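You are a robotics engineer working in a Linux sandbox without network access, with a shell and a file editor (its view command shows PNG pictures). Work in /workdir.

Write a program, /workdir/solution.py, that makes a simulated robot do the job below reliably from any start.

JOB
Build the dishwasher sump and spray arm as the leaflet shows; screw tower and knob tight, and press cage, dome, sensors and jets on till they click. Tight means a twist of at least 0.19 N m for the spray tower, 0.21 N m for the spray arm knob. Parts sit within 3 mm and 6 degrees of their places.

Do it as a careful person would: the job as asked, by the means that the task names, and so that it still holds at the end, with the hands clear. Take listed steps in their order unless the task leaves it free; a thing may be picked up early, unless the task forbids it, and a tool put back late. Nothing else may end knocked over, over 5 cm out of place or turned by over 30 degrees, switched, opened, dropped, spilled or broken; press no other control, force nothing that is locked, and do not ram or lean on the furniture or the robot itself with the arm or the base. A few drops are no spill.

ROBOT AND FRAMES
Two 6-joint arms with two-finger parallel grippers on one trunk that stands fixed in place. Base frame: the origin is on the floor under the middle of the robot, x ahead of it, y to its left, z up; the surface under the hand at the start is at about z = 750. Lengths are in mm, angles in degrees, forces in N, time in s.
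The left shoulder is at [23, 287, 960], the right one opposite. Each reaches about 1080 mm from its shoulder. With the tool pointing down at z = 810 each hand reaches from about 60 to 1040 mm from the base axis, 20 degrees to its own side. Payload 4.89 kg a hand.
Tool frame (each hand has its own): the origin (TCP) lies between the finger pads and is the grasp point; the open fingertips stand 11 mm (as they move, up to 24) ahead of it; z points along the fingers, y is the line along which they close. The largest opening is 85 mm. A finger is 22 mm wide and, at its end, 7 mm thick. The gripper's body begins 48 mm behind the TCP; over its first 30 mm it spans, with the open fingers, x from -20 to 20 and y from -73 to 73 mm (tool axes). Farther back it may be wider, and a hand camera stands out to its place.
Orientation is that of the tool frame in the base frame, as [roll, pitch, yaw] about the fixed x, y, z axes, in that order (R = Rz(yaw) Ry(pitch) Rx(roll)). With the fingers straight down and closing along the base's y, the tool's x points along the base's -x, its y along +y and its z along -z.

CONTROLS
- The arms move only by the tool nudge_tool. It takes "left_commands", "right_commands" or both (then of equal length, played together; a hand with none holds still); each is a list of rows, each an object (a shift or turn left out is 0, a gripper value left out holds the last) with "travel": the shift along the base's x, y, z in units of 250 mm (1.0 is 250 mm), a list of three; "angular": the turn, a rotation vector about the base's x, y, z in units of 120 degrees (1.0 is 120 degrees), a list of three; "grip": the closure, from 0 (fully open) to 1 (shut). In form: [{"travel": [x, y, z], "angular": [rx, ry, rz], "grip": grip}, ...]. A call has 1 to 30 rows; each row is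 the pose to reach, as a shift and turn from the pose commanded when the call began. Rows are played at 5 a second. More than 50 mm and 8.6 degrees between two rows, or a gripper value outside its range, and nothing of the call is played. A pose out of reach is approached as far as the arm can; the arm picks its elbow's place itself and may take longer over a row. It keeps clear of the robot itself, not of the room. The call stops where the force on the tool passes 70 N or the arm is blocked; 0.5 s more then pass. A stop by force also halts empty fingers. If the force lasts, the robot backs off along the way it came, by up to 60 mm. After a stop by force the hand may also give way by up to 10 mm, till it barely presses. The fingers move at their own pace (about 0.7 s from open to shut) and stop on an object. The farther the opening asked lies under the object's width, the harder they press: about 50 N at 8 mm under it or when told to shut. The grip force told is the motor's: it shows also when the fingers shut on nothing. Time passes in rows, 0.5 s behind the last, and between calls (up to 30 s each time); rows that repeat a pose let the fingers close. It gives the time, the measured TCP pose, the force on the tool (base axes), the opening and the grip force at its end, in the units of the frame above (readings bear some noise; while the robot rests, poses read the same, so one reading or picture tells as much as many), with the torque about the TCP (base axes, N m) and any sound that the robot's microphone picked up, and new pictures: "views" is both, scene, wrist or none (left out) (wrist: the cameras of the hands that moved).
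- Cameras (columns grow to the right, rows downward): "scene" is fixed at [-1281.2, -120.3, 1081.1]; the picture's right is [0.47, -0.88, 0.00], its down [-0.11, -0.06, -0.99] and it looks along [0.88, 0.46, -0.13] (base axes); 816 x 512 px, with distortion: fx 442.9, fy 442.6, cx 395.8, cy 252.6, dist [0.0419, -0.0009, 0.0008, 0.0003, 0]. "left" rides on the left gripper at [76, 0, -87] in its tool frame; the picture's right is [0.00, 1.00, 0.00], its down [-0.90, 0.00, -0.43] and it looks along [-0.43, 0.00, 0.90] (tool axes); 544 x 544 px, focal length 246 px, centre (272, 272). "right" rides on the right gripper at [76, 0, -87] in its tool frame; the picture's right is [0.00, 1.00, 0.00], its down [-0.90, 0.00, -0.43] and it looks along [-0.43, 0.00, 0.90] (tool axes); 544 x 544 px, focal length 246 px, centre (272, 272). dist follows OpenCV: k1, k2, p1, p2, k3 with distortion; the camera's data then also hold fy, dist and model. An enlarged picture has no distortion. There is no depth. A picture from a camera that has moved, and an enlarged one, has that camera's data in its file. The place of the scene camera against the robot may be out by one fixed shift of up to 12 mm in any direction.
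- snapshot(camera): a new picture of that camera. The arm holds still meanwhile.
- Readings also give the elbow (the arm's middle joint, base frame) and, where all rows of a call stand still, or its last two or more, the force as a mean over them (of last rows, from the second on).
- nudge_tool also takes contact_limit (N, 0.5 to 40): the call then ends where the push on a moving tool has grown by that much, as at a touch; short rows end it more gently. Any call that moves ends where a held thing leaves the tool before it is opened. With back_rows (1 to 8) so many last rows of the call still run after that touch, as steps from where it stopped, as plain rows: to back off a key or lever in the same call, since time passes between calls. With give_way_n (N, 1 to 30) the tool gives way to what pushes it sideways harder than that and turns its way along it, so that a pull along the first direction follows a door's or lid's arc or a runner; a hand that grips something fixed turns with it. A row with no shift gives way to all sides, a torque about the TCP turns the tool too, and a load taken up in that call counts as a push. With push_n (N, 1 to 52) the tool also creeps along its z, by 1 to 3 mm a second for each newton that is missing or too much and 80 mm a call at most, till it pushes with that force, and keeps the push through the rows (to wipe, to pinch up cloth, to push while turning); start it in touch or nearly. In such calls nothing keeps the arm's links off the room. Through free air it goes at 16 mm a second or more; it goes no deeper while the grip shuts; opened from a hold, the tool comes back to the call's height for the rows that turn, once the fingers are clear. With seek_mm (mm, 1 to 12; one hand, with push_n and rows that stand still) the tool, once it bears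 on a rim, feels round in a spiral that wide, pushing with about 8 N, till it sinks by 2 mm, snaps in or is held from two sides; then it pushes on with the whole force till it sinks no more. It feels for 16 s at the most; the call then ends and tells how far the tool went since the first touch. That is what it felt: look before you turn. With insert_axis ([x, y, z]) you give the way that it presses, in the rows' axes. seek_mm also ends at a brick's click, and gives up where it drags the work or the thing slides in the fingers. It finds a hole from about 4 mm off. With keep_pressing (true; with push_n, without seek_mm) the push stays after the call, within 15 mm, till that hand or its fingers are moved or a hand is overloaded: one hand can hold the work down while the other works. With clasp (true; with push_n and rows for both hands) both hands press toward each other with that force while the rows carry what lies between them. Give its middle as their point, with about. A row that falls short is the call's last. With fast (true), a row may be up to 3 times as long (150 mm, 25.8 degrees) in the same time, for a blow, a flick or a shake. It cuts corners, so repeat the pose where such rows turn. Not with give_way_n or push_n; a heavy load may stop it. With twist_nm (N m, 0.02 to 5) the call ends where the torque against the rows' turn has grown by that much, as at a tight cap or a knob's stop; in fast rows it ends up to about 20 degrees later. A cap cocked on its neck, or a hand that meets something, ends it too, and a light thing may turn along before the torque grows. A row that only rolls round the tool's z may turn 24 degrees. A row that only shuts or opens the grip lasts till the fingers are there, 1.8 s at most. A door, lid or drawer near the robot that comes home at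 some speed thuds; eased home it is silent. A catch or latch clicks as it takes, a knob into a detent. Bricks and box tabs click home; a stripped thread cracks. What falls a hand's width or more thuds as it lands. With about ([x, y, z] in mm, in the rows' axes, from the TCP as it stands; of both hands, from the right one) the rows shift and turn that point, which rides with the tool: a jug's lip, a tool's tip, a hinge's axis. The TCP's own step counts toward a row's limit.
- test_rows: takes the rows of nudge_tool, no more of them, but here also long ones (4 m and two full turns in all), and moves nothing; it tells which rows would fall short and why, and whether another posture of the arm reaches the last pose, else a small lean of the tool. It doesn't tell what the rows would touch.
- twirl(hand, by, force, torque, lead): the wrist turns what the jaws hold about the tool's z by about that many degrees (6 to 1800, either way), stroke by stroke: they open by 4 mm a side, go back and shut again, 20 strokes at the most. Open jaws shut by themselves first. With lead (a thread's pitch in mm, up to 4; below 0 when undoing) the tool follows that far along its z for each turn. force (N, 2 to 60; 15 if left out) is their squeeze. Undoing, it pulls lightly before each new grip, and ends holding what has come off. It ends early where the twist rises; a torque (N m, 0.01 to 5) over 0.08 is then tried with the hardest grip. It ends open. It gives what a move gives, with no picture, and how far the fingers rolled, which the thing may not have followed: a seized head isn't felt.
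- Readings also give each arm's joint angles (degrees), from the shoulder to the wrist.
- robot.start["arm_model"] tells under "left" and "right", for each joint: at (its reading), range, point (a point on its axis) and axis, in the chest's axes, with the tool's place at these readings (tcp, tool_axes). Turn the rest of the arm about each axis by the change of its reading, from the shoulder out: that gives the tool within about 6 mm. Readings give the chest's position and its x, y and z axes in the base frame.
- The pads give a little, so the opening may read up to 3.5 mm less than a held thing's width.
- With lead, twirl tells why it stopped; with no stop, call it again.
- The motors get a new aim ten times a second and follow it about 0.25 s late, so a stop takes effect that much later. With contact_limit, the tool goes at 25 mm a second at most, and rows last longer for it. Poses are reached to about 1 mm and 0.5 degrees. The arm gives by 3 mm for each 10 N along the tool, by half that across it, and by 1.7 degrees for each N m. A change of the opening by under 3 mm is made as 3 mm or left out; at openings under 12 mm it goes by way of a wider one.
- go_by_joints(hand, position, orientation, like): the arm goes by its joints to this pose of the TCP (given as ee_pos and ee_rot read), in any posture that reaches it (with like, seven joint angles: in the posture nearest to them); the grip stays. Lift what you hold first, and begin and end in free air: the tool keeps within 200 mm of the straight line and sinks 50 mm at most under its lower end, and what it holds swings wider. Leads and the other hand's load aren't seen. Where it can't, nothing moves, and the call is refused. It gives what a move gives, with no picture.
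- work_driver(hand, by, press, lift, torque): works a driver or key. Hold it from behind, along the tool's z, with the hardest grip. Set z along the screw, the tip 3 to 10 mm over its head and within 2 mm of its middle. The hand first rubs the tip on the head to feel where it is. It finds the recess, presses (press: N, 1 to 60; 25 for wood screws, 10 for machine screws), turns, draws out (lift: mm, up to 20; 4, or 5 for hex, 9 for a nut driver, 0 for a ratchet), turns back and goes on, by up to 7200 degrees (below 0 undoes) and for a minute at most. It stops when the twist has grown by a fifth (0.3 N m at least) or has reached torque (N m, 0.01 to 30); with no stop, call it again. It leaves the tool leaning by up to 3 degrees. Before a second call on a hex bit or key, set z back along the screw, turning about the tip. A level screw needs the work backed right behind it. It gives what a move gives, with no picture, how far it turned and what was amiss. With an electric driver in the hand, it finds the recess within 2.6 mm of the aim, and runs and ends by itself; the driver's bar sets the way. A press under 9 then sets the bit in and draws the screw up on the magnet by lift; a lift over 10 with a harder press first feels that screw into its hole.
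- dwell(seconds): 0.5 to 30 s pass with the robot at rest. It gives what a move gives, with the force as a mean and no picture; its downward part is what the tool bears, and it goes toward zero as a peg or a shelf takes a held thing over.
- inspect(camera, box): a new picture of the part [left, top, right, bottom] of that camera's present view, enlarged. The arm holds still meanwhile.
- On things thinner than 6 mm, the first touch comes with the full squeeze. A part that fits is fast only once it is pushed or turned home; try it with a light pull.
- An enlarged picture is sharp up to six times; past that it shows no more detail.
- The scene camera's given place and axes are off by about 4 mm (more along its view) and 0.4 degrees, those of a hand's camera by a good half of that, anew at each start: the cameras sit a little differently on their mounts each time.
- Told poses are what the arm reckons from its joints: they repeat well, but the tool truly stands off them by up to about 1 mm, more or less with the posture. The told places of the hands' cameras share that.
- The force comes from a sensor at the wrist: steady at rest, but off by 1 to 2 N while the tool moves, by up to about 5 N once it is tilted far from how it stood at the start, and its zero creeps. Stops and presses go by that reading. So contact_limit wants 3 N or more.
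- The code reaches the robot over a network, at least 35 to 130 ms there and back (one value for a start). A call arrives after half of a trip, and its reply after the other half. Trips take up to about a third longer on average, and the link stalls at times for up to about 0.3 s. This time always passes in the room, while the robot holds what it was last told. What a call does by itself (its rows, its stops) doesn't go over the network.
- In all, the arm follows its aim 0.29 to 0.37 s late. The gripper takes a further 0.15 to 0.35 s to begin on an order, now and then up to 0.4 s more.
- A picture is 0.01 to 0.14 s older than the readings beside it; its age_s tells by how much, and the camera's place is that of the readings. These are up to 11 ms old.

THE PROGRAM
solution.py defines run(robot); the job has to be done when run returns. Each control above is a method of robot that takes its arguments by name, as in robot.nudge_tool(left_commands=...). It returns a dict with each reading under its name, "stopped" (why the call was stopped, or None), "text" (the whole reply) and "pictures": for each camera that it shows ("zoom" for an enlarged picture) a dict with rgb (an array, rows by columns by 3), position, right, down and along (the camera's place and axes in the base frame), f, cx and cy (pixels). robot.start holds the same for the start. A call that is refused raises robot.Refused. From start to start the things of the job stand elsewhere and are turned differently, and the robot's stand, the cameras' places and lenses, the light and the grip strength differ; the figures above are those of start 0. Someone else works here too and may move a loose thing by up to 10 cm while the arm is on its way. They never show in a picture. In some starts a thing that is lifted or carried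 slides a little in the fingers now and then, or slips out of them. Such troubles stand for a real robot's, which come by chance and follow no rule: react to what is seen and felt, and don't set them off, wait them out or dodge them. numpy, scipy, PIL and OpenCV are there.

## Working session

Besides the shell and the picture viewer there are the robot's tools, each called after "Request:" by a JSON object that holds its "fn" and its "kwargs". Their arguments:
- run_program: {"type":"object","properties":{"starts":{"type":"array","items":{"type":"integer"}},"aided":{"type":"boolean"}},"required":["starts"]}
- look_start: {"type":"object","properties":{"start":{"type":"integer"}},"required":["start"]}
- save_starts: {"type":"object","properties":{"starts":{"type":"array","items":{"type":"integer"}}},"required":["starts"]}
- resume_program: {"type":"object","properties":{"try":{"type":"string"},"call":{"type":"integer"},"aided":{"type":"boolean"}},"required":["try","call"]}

Start 0 reads:
t: 0.0
left_ee_pos: [540.5, 146.5, 1077.2]
left_ee_rot: [-180.0, 0.0, 179.9]
left_wrist_force: [-0.1, -0.1, -0.1]
left_torque: [0.01, 0.0, 0.0]
left_grip_width: 85.2
left_finger_force: 0.1
left_joint angles: [15.6, 6.7, 0.0, 92.5, 99.2, 90.0, 15.6]
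left_elbow: [106.0, 399.9, 1381.9]
right_ee_pos: [487.4, -276.7, 1112.8]
right_ee_rot: [180.0, 0.1, -179.9]
right_wrist_force: [0.2, 0.2, 0.1]
right_torque: [-0.02, 0.03, 0.01]
right_grip_width: 85.2
right_finger_force: 0.1
right_joint angles: [1.2, -8.3, 0.0, 102.1, 93.8, 90.0, 1.1]
right_elbow: [-1.1, -414.0, 1381.1]
chest position: [-0.0, 0.0, 959.9]
chest axes: [[1.0, -0.0002, 0.0], [0.0002, 1.0, 0.0], [0.0, 0.0, 1.0]]
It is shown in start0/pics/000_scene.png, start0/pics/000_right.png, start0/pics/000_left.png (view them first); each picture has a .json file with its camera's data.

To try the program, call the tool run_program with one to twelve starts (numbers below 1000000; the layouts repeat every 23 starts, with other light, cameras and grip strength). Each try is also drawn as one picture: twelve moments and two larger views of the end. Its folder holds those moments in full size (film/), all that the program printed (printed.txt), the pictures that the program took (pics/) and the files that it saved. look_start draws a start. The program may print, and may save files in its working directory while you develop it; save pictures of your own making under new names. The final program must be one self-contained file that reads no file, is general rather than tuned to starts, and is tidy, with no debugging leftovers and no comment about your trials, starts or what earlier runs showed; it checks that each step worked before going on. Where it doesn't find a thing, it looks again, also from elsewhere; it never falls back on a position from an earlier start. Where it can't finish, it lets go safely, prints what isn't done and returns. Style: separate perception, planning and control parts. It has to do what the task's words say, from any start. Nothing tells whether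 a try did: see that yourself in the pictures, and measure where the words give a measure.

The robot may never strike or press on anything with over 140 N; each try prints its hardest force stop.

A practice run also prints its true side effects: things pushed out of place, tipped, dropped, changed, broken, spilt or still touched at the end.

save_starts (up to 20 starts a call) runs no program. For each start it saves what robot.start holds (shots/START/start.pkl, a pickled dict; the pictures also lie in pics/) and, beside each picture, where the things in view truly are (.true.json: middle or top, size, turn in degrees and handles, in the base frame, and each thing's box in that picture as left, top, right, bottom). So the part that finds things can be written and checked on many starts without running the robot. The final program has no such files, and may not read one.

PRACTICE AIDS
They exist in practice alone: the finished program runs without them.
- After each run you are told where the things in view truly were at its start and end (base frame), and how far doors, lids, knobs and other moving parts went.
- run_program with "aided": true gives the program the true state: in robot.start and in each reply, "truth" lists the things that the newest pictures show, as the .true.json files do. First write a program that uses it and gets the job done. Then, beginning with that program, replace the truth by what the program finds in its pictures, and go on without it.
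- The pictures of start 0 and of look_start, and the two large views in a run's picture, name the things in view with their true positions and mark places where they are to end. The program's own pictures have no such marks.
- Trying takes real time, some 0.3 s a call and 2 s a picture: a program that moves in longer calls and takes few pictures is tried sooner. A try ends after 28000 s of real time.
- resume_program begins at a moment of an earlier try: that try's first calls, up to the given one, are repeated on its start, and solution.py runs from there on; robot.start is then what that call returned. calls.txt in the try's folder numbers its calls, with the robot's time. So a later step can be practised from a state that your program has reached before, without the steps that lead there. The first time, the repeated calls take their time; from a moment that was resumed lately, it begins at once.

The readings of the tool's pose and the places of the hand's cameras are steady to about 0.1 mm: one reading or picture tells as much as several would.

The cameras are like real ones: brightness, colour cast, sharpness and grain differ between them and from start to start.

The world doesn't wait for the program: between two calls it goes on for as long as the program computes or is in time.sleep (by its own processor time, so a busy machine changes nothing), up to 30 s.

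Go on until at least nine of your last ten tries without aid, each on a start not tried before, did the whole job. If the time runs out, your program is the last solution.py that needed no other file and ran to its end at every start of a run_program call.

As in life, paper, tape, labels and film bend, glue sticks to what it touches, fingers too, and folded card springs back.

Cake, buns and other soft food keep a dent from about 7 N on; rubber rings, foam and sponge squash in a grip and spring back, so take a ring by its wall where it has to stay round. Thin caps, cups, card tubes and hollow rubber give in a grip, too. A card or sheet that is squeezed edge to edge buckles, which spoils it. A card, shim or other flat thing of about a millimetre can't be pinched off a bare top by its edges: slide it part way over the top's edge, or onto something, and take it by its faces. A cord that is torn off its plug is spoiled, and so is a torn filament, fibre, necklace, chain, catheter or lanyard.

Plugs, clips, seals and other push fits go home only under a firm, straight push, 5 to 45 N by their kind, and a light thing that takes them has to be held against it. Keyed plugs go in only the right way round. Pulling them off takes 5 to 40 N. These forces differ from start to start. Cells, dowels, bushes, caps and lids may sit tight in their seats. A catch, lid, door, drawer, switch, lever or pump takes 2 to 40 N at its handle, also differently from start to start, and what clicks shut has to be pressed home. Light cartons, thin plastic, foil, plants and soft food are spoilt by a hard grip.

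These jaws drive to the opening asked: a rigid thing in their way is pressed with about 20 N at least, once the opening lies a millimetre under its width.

```bash
cd /workdir; ls -laR . | head -50; for f in start0/pics/*.json; do echo $f; cat $f; echo; done; nproc; free -g; python3 -V; python3 -c "import cv2, scipy, numpy; print(cv2.__version__, scipy.__version__, numpy.__version__)"
```

```text
.:
total 16
drwxr-xr-x  4 agent agent 4096 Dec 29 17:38 .
drwxr-xr-x 22 root  root  4096 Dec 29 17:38 ..
drwxr-xr-x  2 agent agent 4096 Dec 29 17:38 pics
drwxr-xr-x  3 agent agent 4096 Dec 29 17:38 start0

./pics:
total 8
drwxr-xr-x 2 agent agent 4096 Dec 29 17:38 .
drwxr-xr-x 4 agent agent 4096 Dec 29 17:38 ..

./start0:
total 12
drwxr-xr-x 3 agent agent 4096 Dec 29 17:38 .
drwxr-xr-x 4 agent agent 4096 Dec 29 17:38 ..
drwxr-xr-x 2 agent agent 4096 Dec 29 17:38 pics

./start0/pics:
total 1496
drwxr-xr-x 2 agent agent   4096 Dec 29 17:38 .
drwxr-xr-x 3 agent agent   4096 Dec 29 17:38 ..
-rw-r--r-- 1 agent agent    194 Jan  1  1970 000_left.json
-rw-r--r-- 1 agent agent 471675 Jan  1  1970 000_left.png
-rw-r--r-- 1 agent agent    194 Jan  1  1970 000_right.json
-rw-r--r-- 1 agent agent 463193 Jan  1  1970 000_right.png
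-rw-r--r-- 1 agent agent    276 Jan  1  1970 000_scene.json
-rw-r--r-- 1 agent agent 568513 Jan  1  1970 000_scene.png
start0/pics/000_left.json
{"position": [464.5, 146.6, 1163.7], "right": [0.0013, 1.0, 0.0004], "down": [0.9036, -0.0013, 0.4282], "along": [0.4282, -0.0003, -0.9036], "f": 246.4, "cx": 272.0, "cy": 272.0, "age_s": 0.103}
start0/pics/000_right.json
{"position": [411.3, -278.0, 1199.3], "right": [-0.0009, 1.0, 0.0004], "down": [0.9034, 0.0007, 0.4288], "along": [0.4288, 0.0008, -0.9034], "f": 246.4, "cx": 272.0, "cy": 272.0, "age_s": 0.099}
start0/pics/000_scene.json
{"position": [-1281.2, -120.3, 1081.1], "right": [0.4674, -0.884, 0.0], "down": [-0.1146, -0.0606, -0.9916], "along": [0.8766, 0.4635, -0.1296], "f": 442.9, "cx": 395.8, "cy": 252.6, "fy": 442.6, "dist": [0.0419, -0.0009, 0.0008, 0.0003, 0], "model": "radial", "age_s": 0.074}
2
               total        used        free      shared  buff/cache   available
Mem:               3           0           3           0           0           3
Swap:              0           0           0
Python 3.13.15
4.12.0 1.16.1 2.3.5
```

View /workdir/start0/pics/000_scene.png

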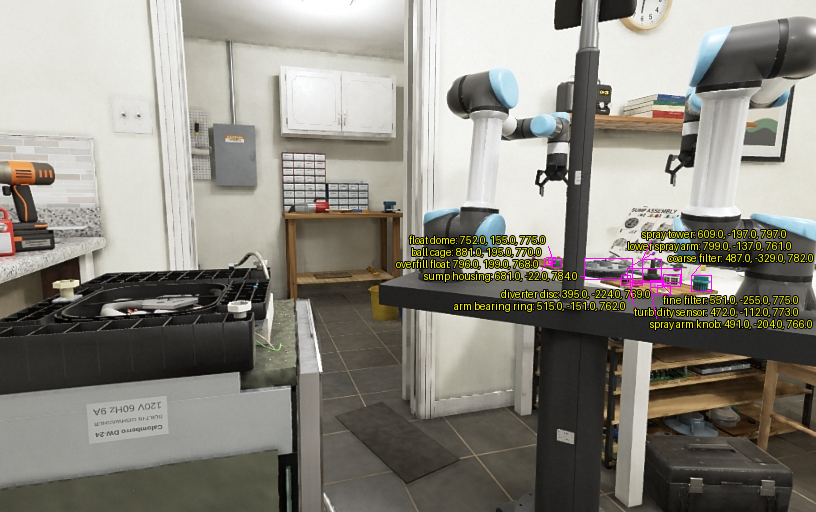

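View /workdir/start0/pics/000_right.png

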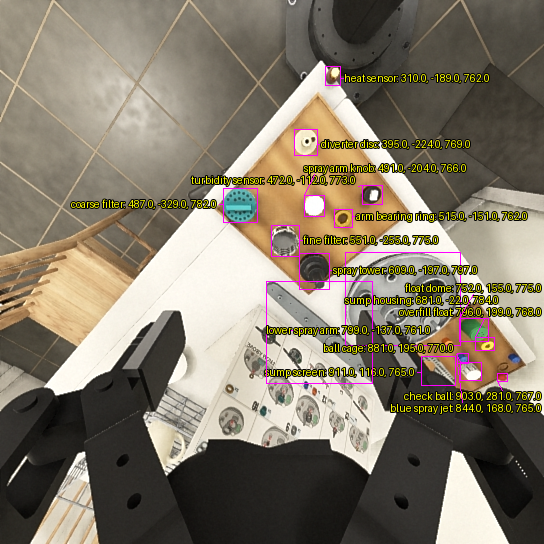

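View /workdir/start0/pics/000_left.png

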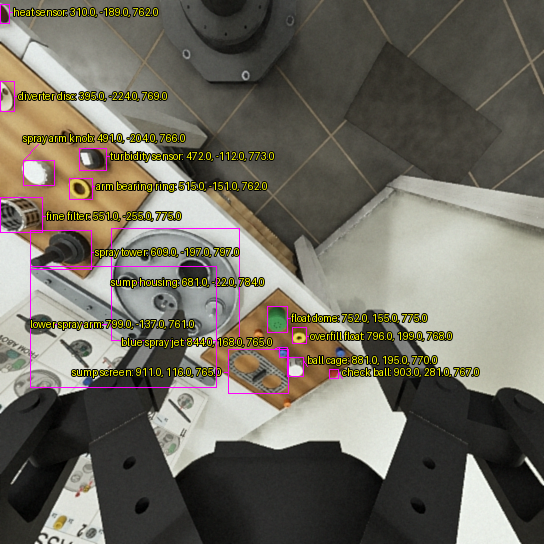

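Request:
{"fn": "save_starts", "kwargs": {"starts": [0,1,2,3,4,5,6,7,8,9,10,11]}}

```text
shots/0: start.pkl, pics/000_scene.true.json, pics/000_right.true.json, pics/000_left.true.json
shots/1: start.pkl, pics/000_scene.true.json, pics/000_right.true.json, pics/000_left.true.json
shots/2: start.pkl, pics/000_scene.true.json, pics/000_right.true.json, pics/000_left.true.json
shots/3: start.pkl, pics/000_scene.true.json, pics/000_right.true.json, pics/000_left.true.json
shots/4: start.pkl, pics/000_scene.true.json, pics/000_right.true.json, pics/000_left.true.json
shots/5: start.pkl, pics/000_scene.true.json, pics/000_right.true.json, pics/000_left.true.json
shots/6: start.pkl, pics/000_scene.true.json, pics/000_right.true.json, pics/000_left.true.json
shots/7: start.pkl, pics/000_scene.true.json, pics/000_right.true.json, pics/000_left.true.json
shots/8: start.pkl, pics/000_scene.true.json, pics/000_right.true.json, pics/000_left.true.json
shots/9: start.pkl, pics/000_scene.true.json, pics/000_right.true.json, pics/000_left.true.json
shots/10: start.pkl, pics/000_scene.true.json, pics/000_right.true.json, pics/000_left.true.json
shots/11: start.pkl, pics/000_scene.true.json, pics/000_right.true.json, pics/000_left.true.json
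```

```bash
cd /workdir; ls -R shots/0; cat shots/0/pics/000_right.true.json; echo; cat shots/0/pics/000_left.true.json; echo;  cat shots/0/pics/000_scene.true.json; python3 -c "
import pickle
d=pickle.load(open('shots/0/start.pkl','rb'))
for k,v in d.items():
    if k=='pictures':
        for c,p in v.items(): print(c,{a:(b if a!='rgb' else b.shape) for a,b in p.items()})
    else: print(k,':',v)
"
```

```text
shots/0:
pics
start.pkl

shots/0/pics:
000_left.json
000_left.png
000_left.true.json
000_right.json
000_right.png
000_right.true.json
000_scene.json
000_scene.png
000_scene.true.json
{"time_s": 0.0, "things": [{"name": "sump housing", "centre": [681.0, -22.0, 784.0], "size": [216.0, 216.0, 68.0], "yaw": -135.0, "tilt": 0, "foot_top_z": [750.0, 818.0], "box": [345, 252, 460, 345]}, {"name": "check ball", "centre": [903.0, 281.0, 767.0], "size": [19.0, 19.0, 19.0], "yaw": -25.0, "tilt": 46, "foot_top_z": [752.0, 783.0], "box": [497, 373, 507, 381]}, {"name": "overfill float", "centre": [796.0, 199.0, 768.0], "size": [26.0, 25.0, 20.0], "yaw": -135.0, "tilt": 0, "foot_top_z": [758.0, 778.0], "box": [475, 337, 494, 350]}, {"name": "sump screen", "centre": [911.0, 116.0, 765.0], "size": [84.0, 156.0, 14.0], "yaw": -45.0, "tilt": 0, "foot_top_z": [758.0, 772.0], "box": [421, 356, 455, 385]}, {"name": "diverter disc", "centre": [395.0, -224.0, 769.0], "size": [36.0, 36.0, 21.0], "yaw": 107.0, "tilt": 0, "foot_top_z": [758.0, 779.0], "box": [294, 129, 317, 155]}, {"name": "fine filter", "centre": [551.0, -255.0, 775.0], "size": [48.0, 48.0, 34.0], "yaw": -135.0, "tilt": 0, "foot_top_z": [758.0, 792.0], "box": [271, 225, 299, 256]}, {"name": "coarse filter", "centre": [487.0, -329.0, 782.0], "size": [54.0, 54.0, 49.0], "yaw": 90.0, "tilt": 0, "foot_top_z": [758.0, 807.0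], "box": [223, 188, 257, 222]}, {"name": "arm bearing ring", "centre": [515.0, -151.0, 762.0], "size": [30.0, 29.0, 8.0], "yaw": -34.0, "tilt": 0, "foot_top_z": [758.0, 766.0], "box": [334, 209, 352, 227]}, {"name": "lower spray arm", "centre": [799.0, -137.0, 761.0], "size": [420.0, 44.0, 21.0], "yaw": -135.0, "tilt": 0, "foot_top_z": [750.0, 771.0], "box": [266, 281, 372, 383]}, {"name": "ball cage", "centre": [881.0, 195.0, 770.0], "size": [32.0, 32.0, 25.0], "yaw": -72.0, "tilt": 0, "foot_top_z": [758.0, 783.0], "box": [460, 362, 481, 380]}, {"name": "float dome", "centre": [752.0, 155.0, 775.0], "size": [37.0, 37.0, 35.0], "yaw": -135.0, "tilt": 0, "foot_top_z": [758.0, 793.0], "box": [459, 318, 488, 341]}, {"name": "turbidity sensor", "centre": [472.0, -112.0, 773.0], "size": [28.0, 28.0, 31.0], "yaw": -179.0, "tilt": 0, "foot_top_z": [758.0, 789.0], "box": [362, 185, 382, 204]}, {"name": "heat sensor", "centre": [310.0, -189.0, 762.0], "size": [18.0, 18.0, 24.0], "yaw": 137.0, "tilt": 180, "foot_top_z": [750.0, 774.0], "box": [325, 66, 340, 85]}, {"name": "spray tower", "centre": [609.0, -197.0, 797.0], "size": [56.0, 56.0, 79.0], "yaw": -135.0, "tilt": 0, "foot_top_z": [758.0, 837.0], "box": [299, 253, 329, 289]}, {"name": "spray arm knob", "centre": [491.0, -204.0, 766.0], "size": [32.0, 32.0, 16.0], "yaw": 65.0, "tilt": 0, "foot_top_z": [758.0, 774.0], "box": [304, 195, 324, 216]}, {"name": "blue spray jet", "centre": [844.0, 168.0, 765.0], "size": [17.0, 17.0, 15.0], "yaw": 54.0, "tilt": 0, "foot_top_z": [758.0, 773.0], "box": [457, 353, 468, 363]}]}
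{"time_s": 0.0, "things": [{"name": "sump housing", "centre": [681.0, -22.0, 784.0], "size": [216.0, 216.0, 68.0], "yaw": -135.0, "tilt": 0, "foot_top_z": [750.0, 818.0], "box": [111, 228, 239, 340]}, {"name": "check ball", "centre": [903.0, 281.0, 767.0], "size": [19.0, 19.0, 19.0], "yaw": -25.0, "tilt": 46, "foot_top_z": [752.0, 783.0], "box": [329, 369, 338, 378]}, {"name": "overfill float", "centre": [796.0, 199.0, 768.0], "size": [26.0, 25.0, 20.0], "yaw": -135.0, "tilt": 0, "foot_top_z": [758.0, 778.0], "box": [292, 327, 306, 343]}, {"name": "sump screen", "centre": [911.0, 116.0, 765.0], "size": [84.0, 156.0, 14.0], "yaw": -45.0, "tilt": 0, "foot_top_z": [758.0, 772.0], "box": [228, 349, 288, 393]}, {"name": "diverter disc", "centre": [395.0, -224.0, 769.0], "size": [36.0, 36.0, 21.0], "yaw": 107.0, "tilt": 0, "foot_top_z": [758.0, 779.0], "box": [0, 81, 14, 111]}, {"name": "fine filter", "centre": [551.0, -255.0, 775.0], "size": [48.0, 48.0, 34.0], "yaw": -135.0, "tilt": 0, "foot_top_z": [758.0, 792.0], "box": [0, 197, 42, 232]}, {"name": "coarse filter", "centre": [487.0, -329.0, 782.0], "size": [54.0, 54.0, 49.0], "yaw": 90.0, "tilt": 0, "foot_top_z": [758.0, 807.0]}, {"name": "arm bearing ring", "centre": [515.0, -151.0, 762.0], "size": [30.0, 29.0, 8.0], "yaw": -34.0, "tilt": 0, "foot_top_z": [758.0, 766.0], "box": [69, 178, 92, 199]}, {"name": "lower spray arm", "centre": [799.0, -137.0, 761.0], "size": [420.0, 44.0, 21.0], "yaw": -135.0, "tilt": 0, "foot_top_z": [750.0, 771.0], "box": [30, 266, 216, 387]}, {"name": "ball cage", "centre": [881.0, 195.0, 770.0], "size": [32.0, 32.0, 25.0], "yaw": -72.0, "tilt": 0, "foot_top_z": [758.0, 783.0], "box": [287, 357, 303, 376]}, {"name": "float dome", "centre": [752.0, 155.0, 775.0], "size": [37.0, 37.0, 35.0], "yaw":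 -135.0, "tilt": 0, "foot_top_z": [758.0, 793.0], "box": [267, 306, 287, 332]}, {"name": "turbidity sensor", "centre": [472.0, -112.0, 773.0], "size": [28.0, 28.0, 31.0], "yaw": -179.0, "tilt": 0, "foot_top_z": [758.0, 789.0], "box": [79, 148, 106, 170]}, {"name": "heat sensor", "centre": [310.0, -189.0, 762.0], "size": [18.0, 18.0, 24.0], "yaw": 137.0, "tilt": 180, "foot_top_z": [750.0, 774.0], "box": [0, 4, 9, 23]}, {"name": "spray tower", "centre": [609.0, -197.0, 797.0], "size": [56.0, 56.0, 79.0], "yaw": -135.0, "tilt": 0, "foot_top_z": [758.0, 837.0], "box": [30, 230, 91, 269]}, {"name": "spray arm knob", "centre": [491.0, -204.0, 766.0], "size": [32.0, 32.0, 16.0], "yaw": 65.0, "tilt": 0, "foot_top_z": [758.0, 774.0], "box": [23, 160, 54, 185]}, {"name": "blue spray jet", "centre": [844.0, 168.0, 765.0], "size": [17.0, 17.0, 15.0], "yaw": 54.0, "tilt": 0, "foot_top_z": [758.0, 773.0], "box": [279, 347, 287, 357]}]}
{"time_s": 0.0, "things": [{"name": "sump housing", "centre": [681.0, -22.0, 784.0], "size": [216.0, 216.0, 68.0], "yaw": -135.0, "tilt": 0, "foot_top_z": [750.0, 818.0], "box": [584, 258, 632, 279]}, {"name": "check ball", "centre": [903.0, 281.0, 767.0], "size": [19.0, 19.0, 19.0], "yaw": -25.0, "tilt": 46, "foot_top_z": [752.0, 783.0]}, {"name": "overfill float", "centre": [796.0, 199.0, 768.0], "size": [26.0, 25.0, 20.0], "yaw": -135.0, "tilt": 0, "foot_top_z": [758.0, 778.0], "box": [545, 260, 551, 265]}, {"name": "sump screen", "centre": [911.0, 116.0, 765.0], "size": [84.0, 156.0, 14.0], "yaw": -45.0, "tilt": 0, "foot_top_z": [758.0, 772.0]}, {"name": "diverter disc", "centre": [395.0, -224.0, 769.0], "size": [36.0, 36.0, 21.0], "yaw": 107.0, "tilt": 0, "foot_top_z": [758.0, 779.0], "box": [657, 285, 670, 294]}, {"name": "fine filter", "centre":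 [551.0, -255.0, 775.0], "size": [48.0, 48.0, 34.0], "yaw": -135.0, "tilt": 0, "foot_top_z": [758.0, 792.0], "box": [663, 274, 680, 286]}, {"name": "coarse filter", "centre": [487.0, -329.0, 782.0], "size": [54.0, 54.0, 49.0], "yaw": 90.0, "tilt": 0, "foot_top_z": [758.0, 807.0], "box": [691, 275, 711, 291]}, {"name": "arm bearing ring", "centre": [515.0, -151.0, 762.0], "size": [30.0, 29.0, 8.0], "yaw": -34.0, "tilt": 0, "foot_top_z": [758.0, 766.0], "box": [632, 280, 642, 285]}, {"name": "lower spray arm", "centre": [799.0, -137.0, 761.0], "size": [420.0, 44.0, 21.0], "yaw": -135.0, "tilt": 0, "foot_top_z": [750.0, 771.0], "box": [627, 268, 681, 282]}, {"name": "ball cage", "centre": [881.0, 195.0, 770.0], "size": [32.0, 32.0, 25.0], "yaw": -72.0, "tilt": 0, "foot_top_z": [758.0, 783.0], "box": [548, 257, 555, 263]}, {"name": "float dome", "centre": [752.0, 155.0, 775.0], "size": [37.0, 37.0, 35.0], "yaw": -135.0, "tilt": 0, "foot_top_z": [758.0, 793.0], "box": [552, 258, 561, 267]}, {"name": "turbidity sensor", "centre": [472.0, -112.0, 773.0], "size": [28.0, 28.0, 31.0], "yaw": -179.0, "tilt": 0, "foot_top_z": [758.0, 789.0], "box": [621, 275, 630, 285]}, {"name": "heat sensor", "centre": [310.0, -189.0, 762.0], "size": [18.0, 18.0, 24.0], "yaw": 137.0, "tilt": 180, "foot_top_z": [750.0, 774.0]}, {"name": "spray tower", "centre": [609.0, -197.0, 797.0], "size": [56.0, 56.0, 79.0], "yaw": -135.0, "tilt": 0, "foot_top_z": [758.0, 837.0], "box": [642, 259, 661, 281]}, {"name": "spray arm knob", "centre": [491.0, -204.0, 766.0], "size": [32.0, 32.0, 16.0], "yaw": 65.0, "tilt": 0, "foot_top_z": [758.0, 774.0], "box": [650, 280, 662, 287]}, {"name": "blue spray jet", "centre": [844.0, 168.0, 765.0], "size": [17.0, 17.0, 15.0], "yaw": 54.0, "tilt": 0, "foot_top_z": [758.0,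 773.0]}]}stopped : None
text : t: 0.0
left_ee_pos: [540.5, 146.5, 1077.2]
left_ee_rot: [-180.0, 0.0, 179.9]
left_wrist_force: [-0.1, -0.1, -0.1]
left_torque: [0.01, 0.0, 0.0]
left_grip_width: 85.2
left_finger_force: 0.1
left_joint angles: [15.6, 6.7, 0.0, 92.5, 99.2, 90.0, 15.6]
left_elbow: [106.0, 399.9, 1381.9]
right_ee_pos: [487.4, -276.7, 1112.8]
right_ee_rot: [180.0, 0.1, -179.9]
right_wrist_force: [0.2, 0.2, 0.1]
right_torque: [-0.02, 0.03, 0.01]
right_grip_width: 85.2
right_finger_force: 0.1
right_joint angles: [1.2, -8.3, 0.0, 102.1, 93.8, 90.0, 1.1]
right_elbow: [-1.1, -414.0, 1381.1]
chest position: [-0.0, 0.0, 959.9]
chest axes: [[1.0, -0.0002, 0.0], [0.0002, 1.0, 0.0], [0.0, 0.0, 1.0]]
t : 0.0
left_ee_pos : [540.5, 146.5, 1077.2]
left_ee_rot : [-180.0, 0.0, 179.9]
left_wrist_force : [-0.1, -0.1, -0.1]
left_torque : [0.01, 0.0, 0.0]
left_grip_width : 85.2
left_finger_force : 0.1
left_joint angles : [15.6, 6.7, 0.0, 92.5, 99.2, 90.0, 15.6]
left_elbow : [106.0, 399.9, 1381.9]
right_ee_pos : [487.4, -276.7, 1112.8]
right_ee_rot : [180.0, 0.1, -179.9]
right_wrist_force : [0.2, 0.2, 0.1]
right_torque : [-0.02, 0.03, 0.01]
right_grip_width : 85.2
right_finger_force : 0.1
right_joint angles : [1.2, -8.3, 0.0, 102.1, 93.8, 90.0, 1.1]
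right_elbow : [-1.1, -414.0, 1381.1]
chest position : [-0.0, 0.0, 959.9]
chest axes : [[1.0, -0.0002, 0.0], [0.0002, 1.0, 0.0], [0.0, 0.0, 1.0]]
scene {'position': array([-1281.2,  -120.3,  1081.1]), 'right': array([ 0.4674, -0.884 ,  0.    ]), 'down': array([-0.1146, -0.0606, -0.9916]), 'along': array([ 0.8766,  0.4635, -0.1296]), 'f': 442.9, 'cx': 395.8, 'cy': 252.6, 'fy': 442.6, 'dist': array([ 0.0419, -0.0009,  0.0008,  0.0003,  0.    ]), 'model': 'radial', 'age_s': 0.074, 'rgb': (512, 816, 3)}
right {'position': array([ 411.3, -278. , 1199.3]), 'right': array([-9.e-04,  1.e+00,  4.e-04]), 'down': array([9.034e-01, 7.000e-04, 4.288e-01]), 'along': array([ 4.288e-01,  8.000e-04, -9.034e-01]), 'f': 246.4, 'cx': 272.0, 'cy': 272.0, 'age_s': 0.099, 'rgb': (544, 544, 3)}
left {'position': array([ 464.5,  146.6, 1163.7]), 'right': array([1.3e-03, 1.0e+00, 4.0e-04]), 'down': array([ 0.9036, -0.0013,  0.4282]), 'along': array([ 4.282e-01, -3.000e-04, -9.036e-01]), 'f': 246.4, 'cx': 272.0, 'cy': 272.0, 'age_s': 0.103, 'rgb': (544, 544, 3)}
arm_model : {'left': {'at': [15.64, 6.68, 0.01, 92.55, 99.25, 90.05, 15.56], 'range': [[-170.0, 170.0], [-95.0, 112.0], [0.0, 0.0], [2.0, 164.0], [-66.0, 273.0], [-170.0, 170.0], [-175.0, 175.0]], 'point': [[60.0, 420.0, 0.0], [22.8, 287.1, 0.0], [22.8, 287.1, 0.0], [105.7, 399.9, 422.1], [478.3, 295.6, 359.3], [444.1, 173.3, 359.3], [540.4, 146.4, 259.3]], 'axis': [[0.0, 0.0, -1.0], [0.2696, 0.963, 0.0], [0.0, 0.0, 0.0], [0.2696, 0.963, 0.0], [-0.2696, -0.963, 0.0], [0.963, -0.2696, 0.0004], [-0.0006, -0.0007, 1.0]], 'slides': [False, False, False, False, False, False, False], 'tcp': [540.5, 146.5, 117.3], 'tool_axes': [[-1.0, 0.0013, -0.0006], [0.0013, 1.0, 0.0007], [0.0006, 0.0007, -1.0]]}, 'right': {'at': [1.21, -8.27, 0.0, 102.05, 93.84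, 89.95, 1.15], 'range': [[-170.0, 170.0], [-95.0, 112.0], [0.0, 0.0], [2.0, 164.0], [-66.0, 273.0], [-170.0, 170.0], [-175.0, 175.0]], 'point': [[60.0, -420.0, 0.0], [57.1, -282.0, 0.0], [57.1, -282.0, 0.0], [-1.3, -414.3, 420.6], [389.8, -406.0, 394.7], [387.1, -279.0, 394.7], [487.2, -276.8, 294.9]], 'axis': [[0.0, 0.0, 1.0], [-0.0212, 0.9998, 0.0], [0.0, 0.0, 0.0], [-0.0212, 0.9998, 0.0], [0.0212, -0.9998, 0.0], [-0.9998, -0.0212, -0.0011], [0.0011, 0.0008, -1.0]], 'slides': [False, False, False, False, False, False, False], 'tcp': [487.3, -276.7, 152.8], 'tool_axes': [[-1.0, -0.0011, -0.0011], [-0.0011, 1.0, 0.0008], [0.0011, 0.0008, -1.0]]}}
```

```bash
cd /workdir; mkdir -p tmp; cat > mont.py <<'E'
import sys
from PIL import Image, ImageDraw
def mont(files, out, cols=3, scale=1.0, labels=None):
    ims=[Image.open(f).convert('RGB') for f in files]
    w=int(max(i.width for i in ims)*scale); h=int(max(i.height for i in ims)*scale)
    rows=(len(ims)+cols-1)//cols
    M=Image.new('RGB',(w*cols,h*rows))
    for k,i in enumerate(ims):
        i=i.resize((int(i.width*scale),int(i.height*scale)),Image.LANCZOS)
        ImageDraw.Draw(i).text((3,3),labels[k] if labels else '/'.join(files[k].split('/')[-3:]),fill=(255,0,255))
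        M.paste(i,((k%cols)*w,(k//cols)*h))
    M.save(out)
if __name__=='__main__':
    mont(sys.argv[4:],sys.argv[1],int(sys.argv[2]),float(sys.argv[3]))
E
python3 mont.py tmp/m1.png 4 0.9 $(for s in 1 2 3 4 5 6; do echo shots/$s/pics/000_right.png shots/$s/pics/000_left.png; done)
python3 - <<'E'
import json,glob
for s in range(12):
    T={}
    for c in ['scene','left','right']:
        for t in json.load(open(f'/workdir/shots/{s}/pics/000_{c}.true.json'))['things']:
            T[t['name']]=t
    print('start',s)
    if s in(1,2,3):
      for n,t in T.items(): print('   ',n,t['centre'],t['size'],t['yaw'],t['tilt'],t['foot_top_z'])
    else: print(len(T), T.get('sump housing',{}).get('centre'), T.get('sump housing',{}).get('yaw'))
E
```

```text
start 0
16 [681.0, -22.0, 784.0] -135.0
start 1
    sump housing [614.0, 48.0, 784.0] [216.0, 216.0, 68.0] -135.0 0 [750.0, 818.0]
    check ball [900.0, 271.0, 767.0] [19.0, 19.0, 19.0] 103.0 0 [758.0, 777.0]
    overfill float [735.0, 284.0, 768.0] [26.0, 25.0, 20.0] -147.0 0 [758.0, 778.0]
    sump screen [830.0, 179.0, 765.0] [84.0, 156.0, 14.0] -57.0 0 [758.0, 772.0]
    diverter disc [315.0, -161.0, 769.0] [36.0, 36.0, 21.0] 147.0 0 [758.0, 779.0]
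    fine filter [481.0, -184.0, 775.0] [48.0, 48.0, 34.0] -135.0 0 [758.0, 792.0]
    coarse filter [423.0, -242.0, 782.0] [54.0, 54.0, 49.0] -135.0 0 [758.0, 807.0]
    arm bearing ring [457.0, -95.0, 762.0] [30.0, 29.0, 8.0] -135.0 0 [758.0, 766.0]
    lower spray arm [728.0, -67.0, 761.0] [420.0, 44.0, 21.0] -135.0 0 [750.0, 771.0]
    ball cage [782.0, 339.0, 770.0] [32.0, 32.0, 25.0] 157.0 0 [758.0, 783.0]
    float dome [683.0, 250.0, 775.0] [37.0, 37.0, 35.0] -147.0 0 [758.0, 793.0]
    turbidity sensor [343.0, -115.0, 773.0] [28.0, 28.0, 31.0] -125.0 0 [758.0, 789.0]
    heat sensor [305.0, -55.0, 759.0] [18.0, 18.0, 24.0] 168.0 90 [746.0, 771.0]
    spray tower [539.0, -126.0, 797.0] [56.0, 56.0, 79.0] -135.0 0 [758.0, 837.0]
    spray arm knob [399.0, -153.0, 766.0] [32.0, 32.0, 16.0] -135.0 0 [758.0, 774.0]
    blue spray jet [861.0, 323.0, 765.0] [17.0, 17.0, 15.0] 28.0 0 [758.0, 773.0]
start 2
    sump housing [600.0, 57.0, 784.0] [216.0, 216.0, 68.0] -138.0 0 [750.0, 818.0]
    check ball [902.0, 283.0, 767.0] [19.0, 19.0, 19.0] 74.0 0 [758.0, 777.0]
    overfill float [716.0, 272.0, 768.0] [26.0, 25.0, 20.0] -75.0 0 [758.0, 778.0]
    sump screen [840.0, 187.0, 765.0] [84.0, 156.0, 14.0] -45.0 0 [758.0, 772.0]
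    diverter disc [320.0, -136.0, 769.0] [36.0, 36.0, 21.0] -135.0 0 [758.0, 779.0]
    fine filter [481.0, -184.0, 775.0] [48.0, 48.0, 34.0] -135.0 0 [758.0, 792.0]
    coarse filter [423.0, -242.0, 782.0] [54.0, 54.0, 49.0] -135.0 0 [758.0, 807.0]
    arm bearing ring [457.0, -95.0, 762.0] [30.0, 29.0, 8.0] -135.0 0 [758.0, 766.0]
    lower spray arm [722.0, -77.0, 761.0] [420.0, 44.0, 21.0] -134.0 0 [750.0, 771.0]
    ball cage [768.0, 312.0, 770.0] [32.0, 32.0, 25.0] -135.0 0 [758.0, 783.0]
    float dome [682.0, 226.0, 775.0] [37.0, 37.0, 35.0] -135.0 0 [758.0, 793.0]
    turbidity sensor [430.0, -20.0, 773.0] [28.0, 28.0, 31.0] -135.0 0 [758.0, 789.0]
    heat sensor [373.0, -76.0, 770.0] [18.0, 18.0, 24.0] -135.0 0 [758.0, 782.0]
    spray tower [539.0, -126.0, 797.0] [56.0, 56.0, 79.0] -135.0 0 [758.0, 837.0]
    spray arm knob [372.0, -191.0, 766.0] [32.0, 32.0, 16.0] -20.0 0 [758.0, 774.0]
    blue spray jet [731.0, 348.0, 757.0] [17.0, 17.0, 15.0] -56.0 0 [750.0, 765.0]
start 3
    sump housing [612.0, -12.0, 784.0] [216.0, 216.0, 68.0] -135.0 0 [750.0, 818.0]
    check ball [815.0, 305.0, 767.0] [19.0, 19.0, 19.0] -34.0 119 [751.0, 784.0]
    overfill float [726.0, 199.0, 768.0] [26.0, 25.0, 20.0] -135.0 0 [758.0, 778.0]
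    sump screen [840.0, 116.0, 765.0] [84.0, 156.0, 14.0] -45.0 0 [758.0, 772.0]
    diverter disc [315.0, -192.0, 769.0] [36.0, 36.0, 21.0] -24.0 0 [758.0, 779.0]
    fine filter [481.0, -255.0, 775.0] [48.0, 48.0, 34.0] -135.0 0 [758.0, 792.0]
    coarse filter [423.0, -313.0, 782.0] [54.0, 54.0, 49.0] -135.0 0 [758.0, 807.0]
    arm bearing ring [377.0, -178.0, 762.0] [30.0, 29.0, 8.0] 136.0 0 [758.0, 766.0]
    lower spray arm [723.0, -142.0, 761.0] [420.0, 44.0, 21.0] -135.0 0 [750.0, 771.0]
    ball cage [758.0, 260.0, 770.0] [32.0, 32.0, 25.0] -117.0 0 [758.0, 783.0]
    float dome [682.0, 155.0, 775.0] [37.0, 37.0, 35.0] -135.0 0 [758.0, 793.0]
    turbidity sensor [352.0, -98.0, 766.0] [28.0, 28.0, 31.0] -78.0 2 [750.0, 782.0]
    heat sensor [472.0, -356.0, 759.0] [18.0, 18.0, 24.0] -65.0 90 [746.0, 771.0]
    spray tower [539.0, -197.0, 797.0] [56.0, 56.0, 79.0] -135.0 0 [758.0, 837.0]
    spray arm knob [399.0, -224.0, 766.0] [32.0, 32.0, 16.0] -135.0 0 [758.0, 774.0]
    blue spray jet [828.0, 264.0, 765.0] [17.0, 17.0, 15.0] -56.0 0 [758.0, 773.0]
start 4
16 [651.0, 89.0, 784.0] -134.0
start 5
16 [686.0, 60.0, 784.0] -135.0
start 6
16 [637.0, 158.0, 784.0] -137.0
start 7
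16 [706.0, 26.0, 784.0] -133.0
start 8
15 [614.0, 48.0, 784.0] -135.0
start 9
16 [645.0, -64.0, 784.0] -135.0
start 10
16 [589.0, 80.0, 784.0] -132.0
start 11
16 [623.0, 117.0, 784.0] -138.0
```

View /workdir/tmp/m1.png

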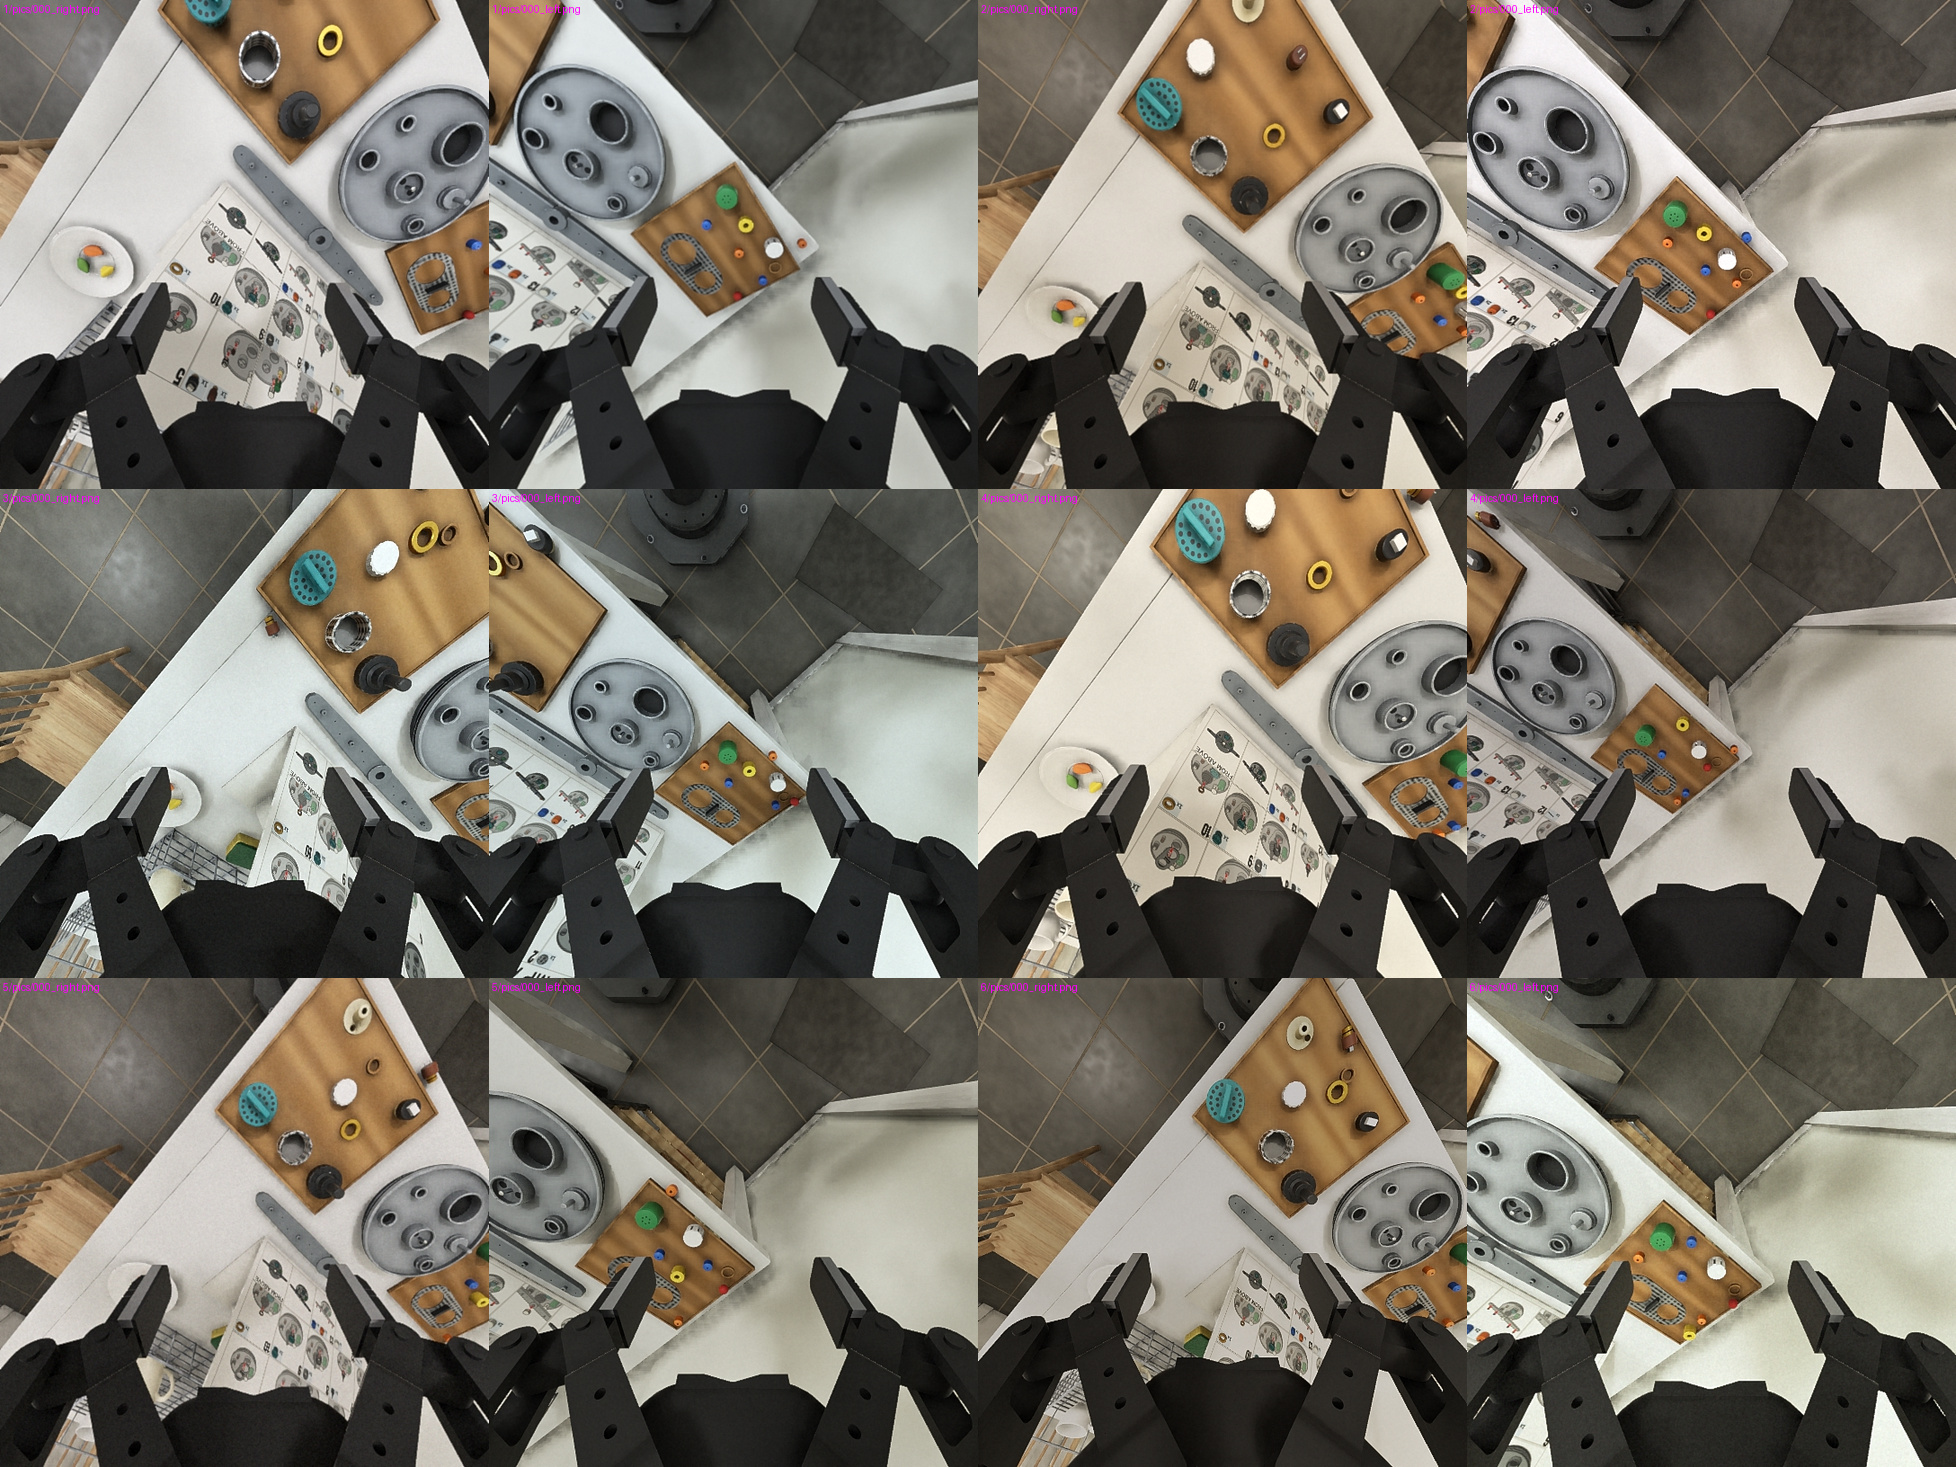

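Request:
{"fn": "save_starts", "kwargs": {"starts": [12,13,14,15,16,17,18,19,20,21,22,23,24,46]}}

```text
shots/12: start.pkl, pics/000_scene.true.json, pics/000_right.true.json, pics/000_left.true.json
shots/13: start.pkl, pics/000_scene.true.json, pics/000_right.true.json, pics/000_left.true.json
shots/14: start.pkl, pics/000_scene.true.json, pics/000_right.true.json, pics/000_left.true.json
shots/15: start.pkl, pics/000_scene.true.json, pics/000_right.true.json, pics/000_left.true.json
shots/16: start.pkl, pics/000_scene.true.json, pics/000_right.true.json, pics/000_left.true.json
shots/17: start.pkl, pics/000_scene.true.json, pics/000_right.true.json, pics/000_left.true.json
shots/18: start.pkl, pics/000_scene.true.json, pics/000_right.true.json, pics/000_left.true.json
shots/19: start.pkl, pics/000_scene.true.json, pics/000_right.true.json, pics/000_left.true.json
shots/20: start.pkl, pics/000_scene.true.json, pics/000_right.true.json, pics/000_left.true.json
shots/21: start.pkl, pics/000_scene.true.json, pics/000_right.true.json, pics/000_left.true.json
shots/22: start.pkl, pics/000_scene.true.json, pics/000_right.true.json, pics/000_left.true.json
shots/23: start.pkl, pics/000_scene.true.json, pics/000_right.true.json, pics/000_left.true.json
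shots/24: start.pkl, pics/000_scene.true.json, pics/000_right.true.json, pics/000_left.true.json
shots/46: start.pkl, pics/000_scene.true.json, pics/000_right.true.json, pics/000_left.true.json
```

Request:
{"fn": "look_start", "kwargs": {"start": 2}}

```text
t: 0.0
left_ee_pos: [647.0, 289.1, 1034.8]
left_ee_rot: [-180.0, 0.0, -180.0]
left_wrist_force: [0.0, 0.0, -0.1]
left_torque: [0.0, 0.0, -0.01]
left_grip_width: 85.1
left_finger_force: 0.0
left_joint angles: [-0.3, 14.4, 0.0, 89.5, 103.9, 90.0, -0.3]
left_elbow: [165.9, 414.0, 1371.8]
right_ee_pos: [535.5, -165.3, 1019.8]
right_ee_rot: [-180.0, 0.0, 180.0]
right_wrist_force: [-0.3, 0.1, 0.1]
right_torque: [-0.01, -0.04, 0.0]
right_grip_width: 85.1
right_finger_force: 0.1
right_joint angles: [13.8, 6.7, 0.0, 101.2, 107.9, 90.0, 13.8]
right_elbow: [106.0, -401.0, 1381.9]
chest position: [-0.0, -0.2, 960.0]
chest axes: [[1.0, -0.0002, 0.0], [0.0002, 1.0, 0.0], [0.0, 0.0, 1.0]]
head pan, tilt: [2.9, 53.2]
pictures: runs/003_start2/pics/000_scene.png, runs/003_start2/pics/000_right.png, runs/003_start2/pics/000_left.png
```

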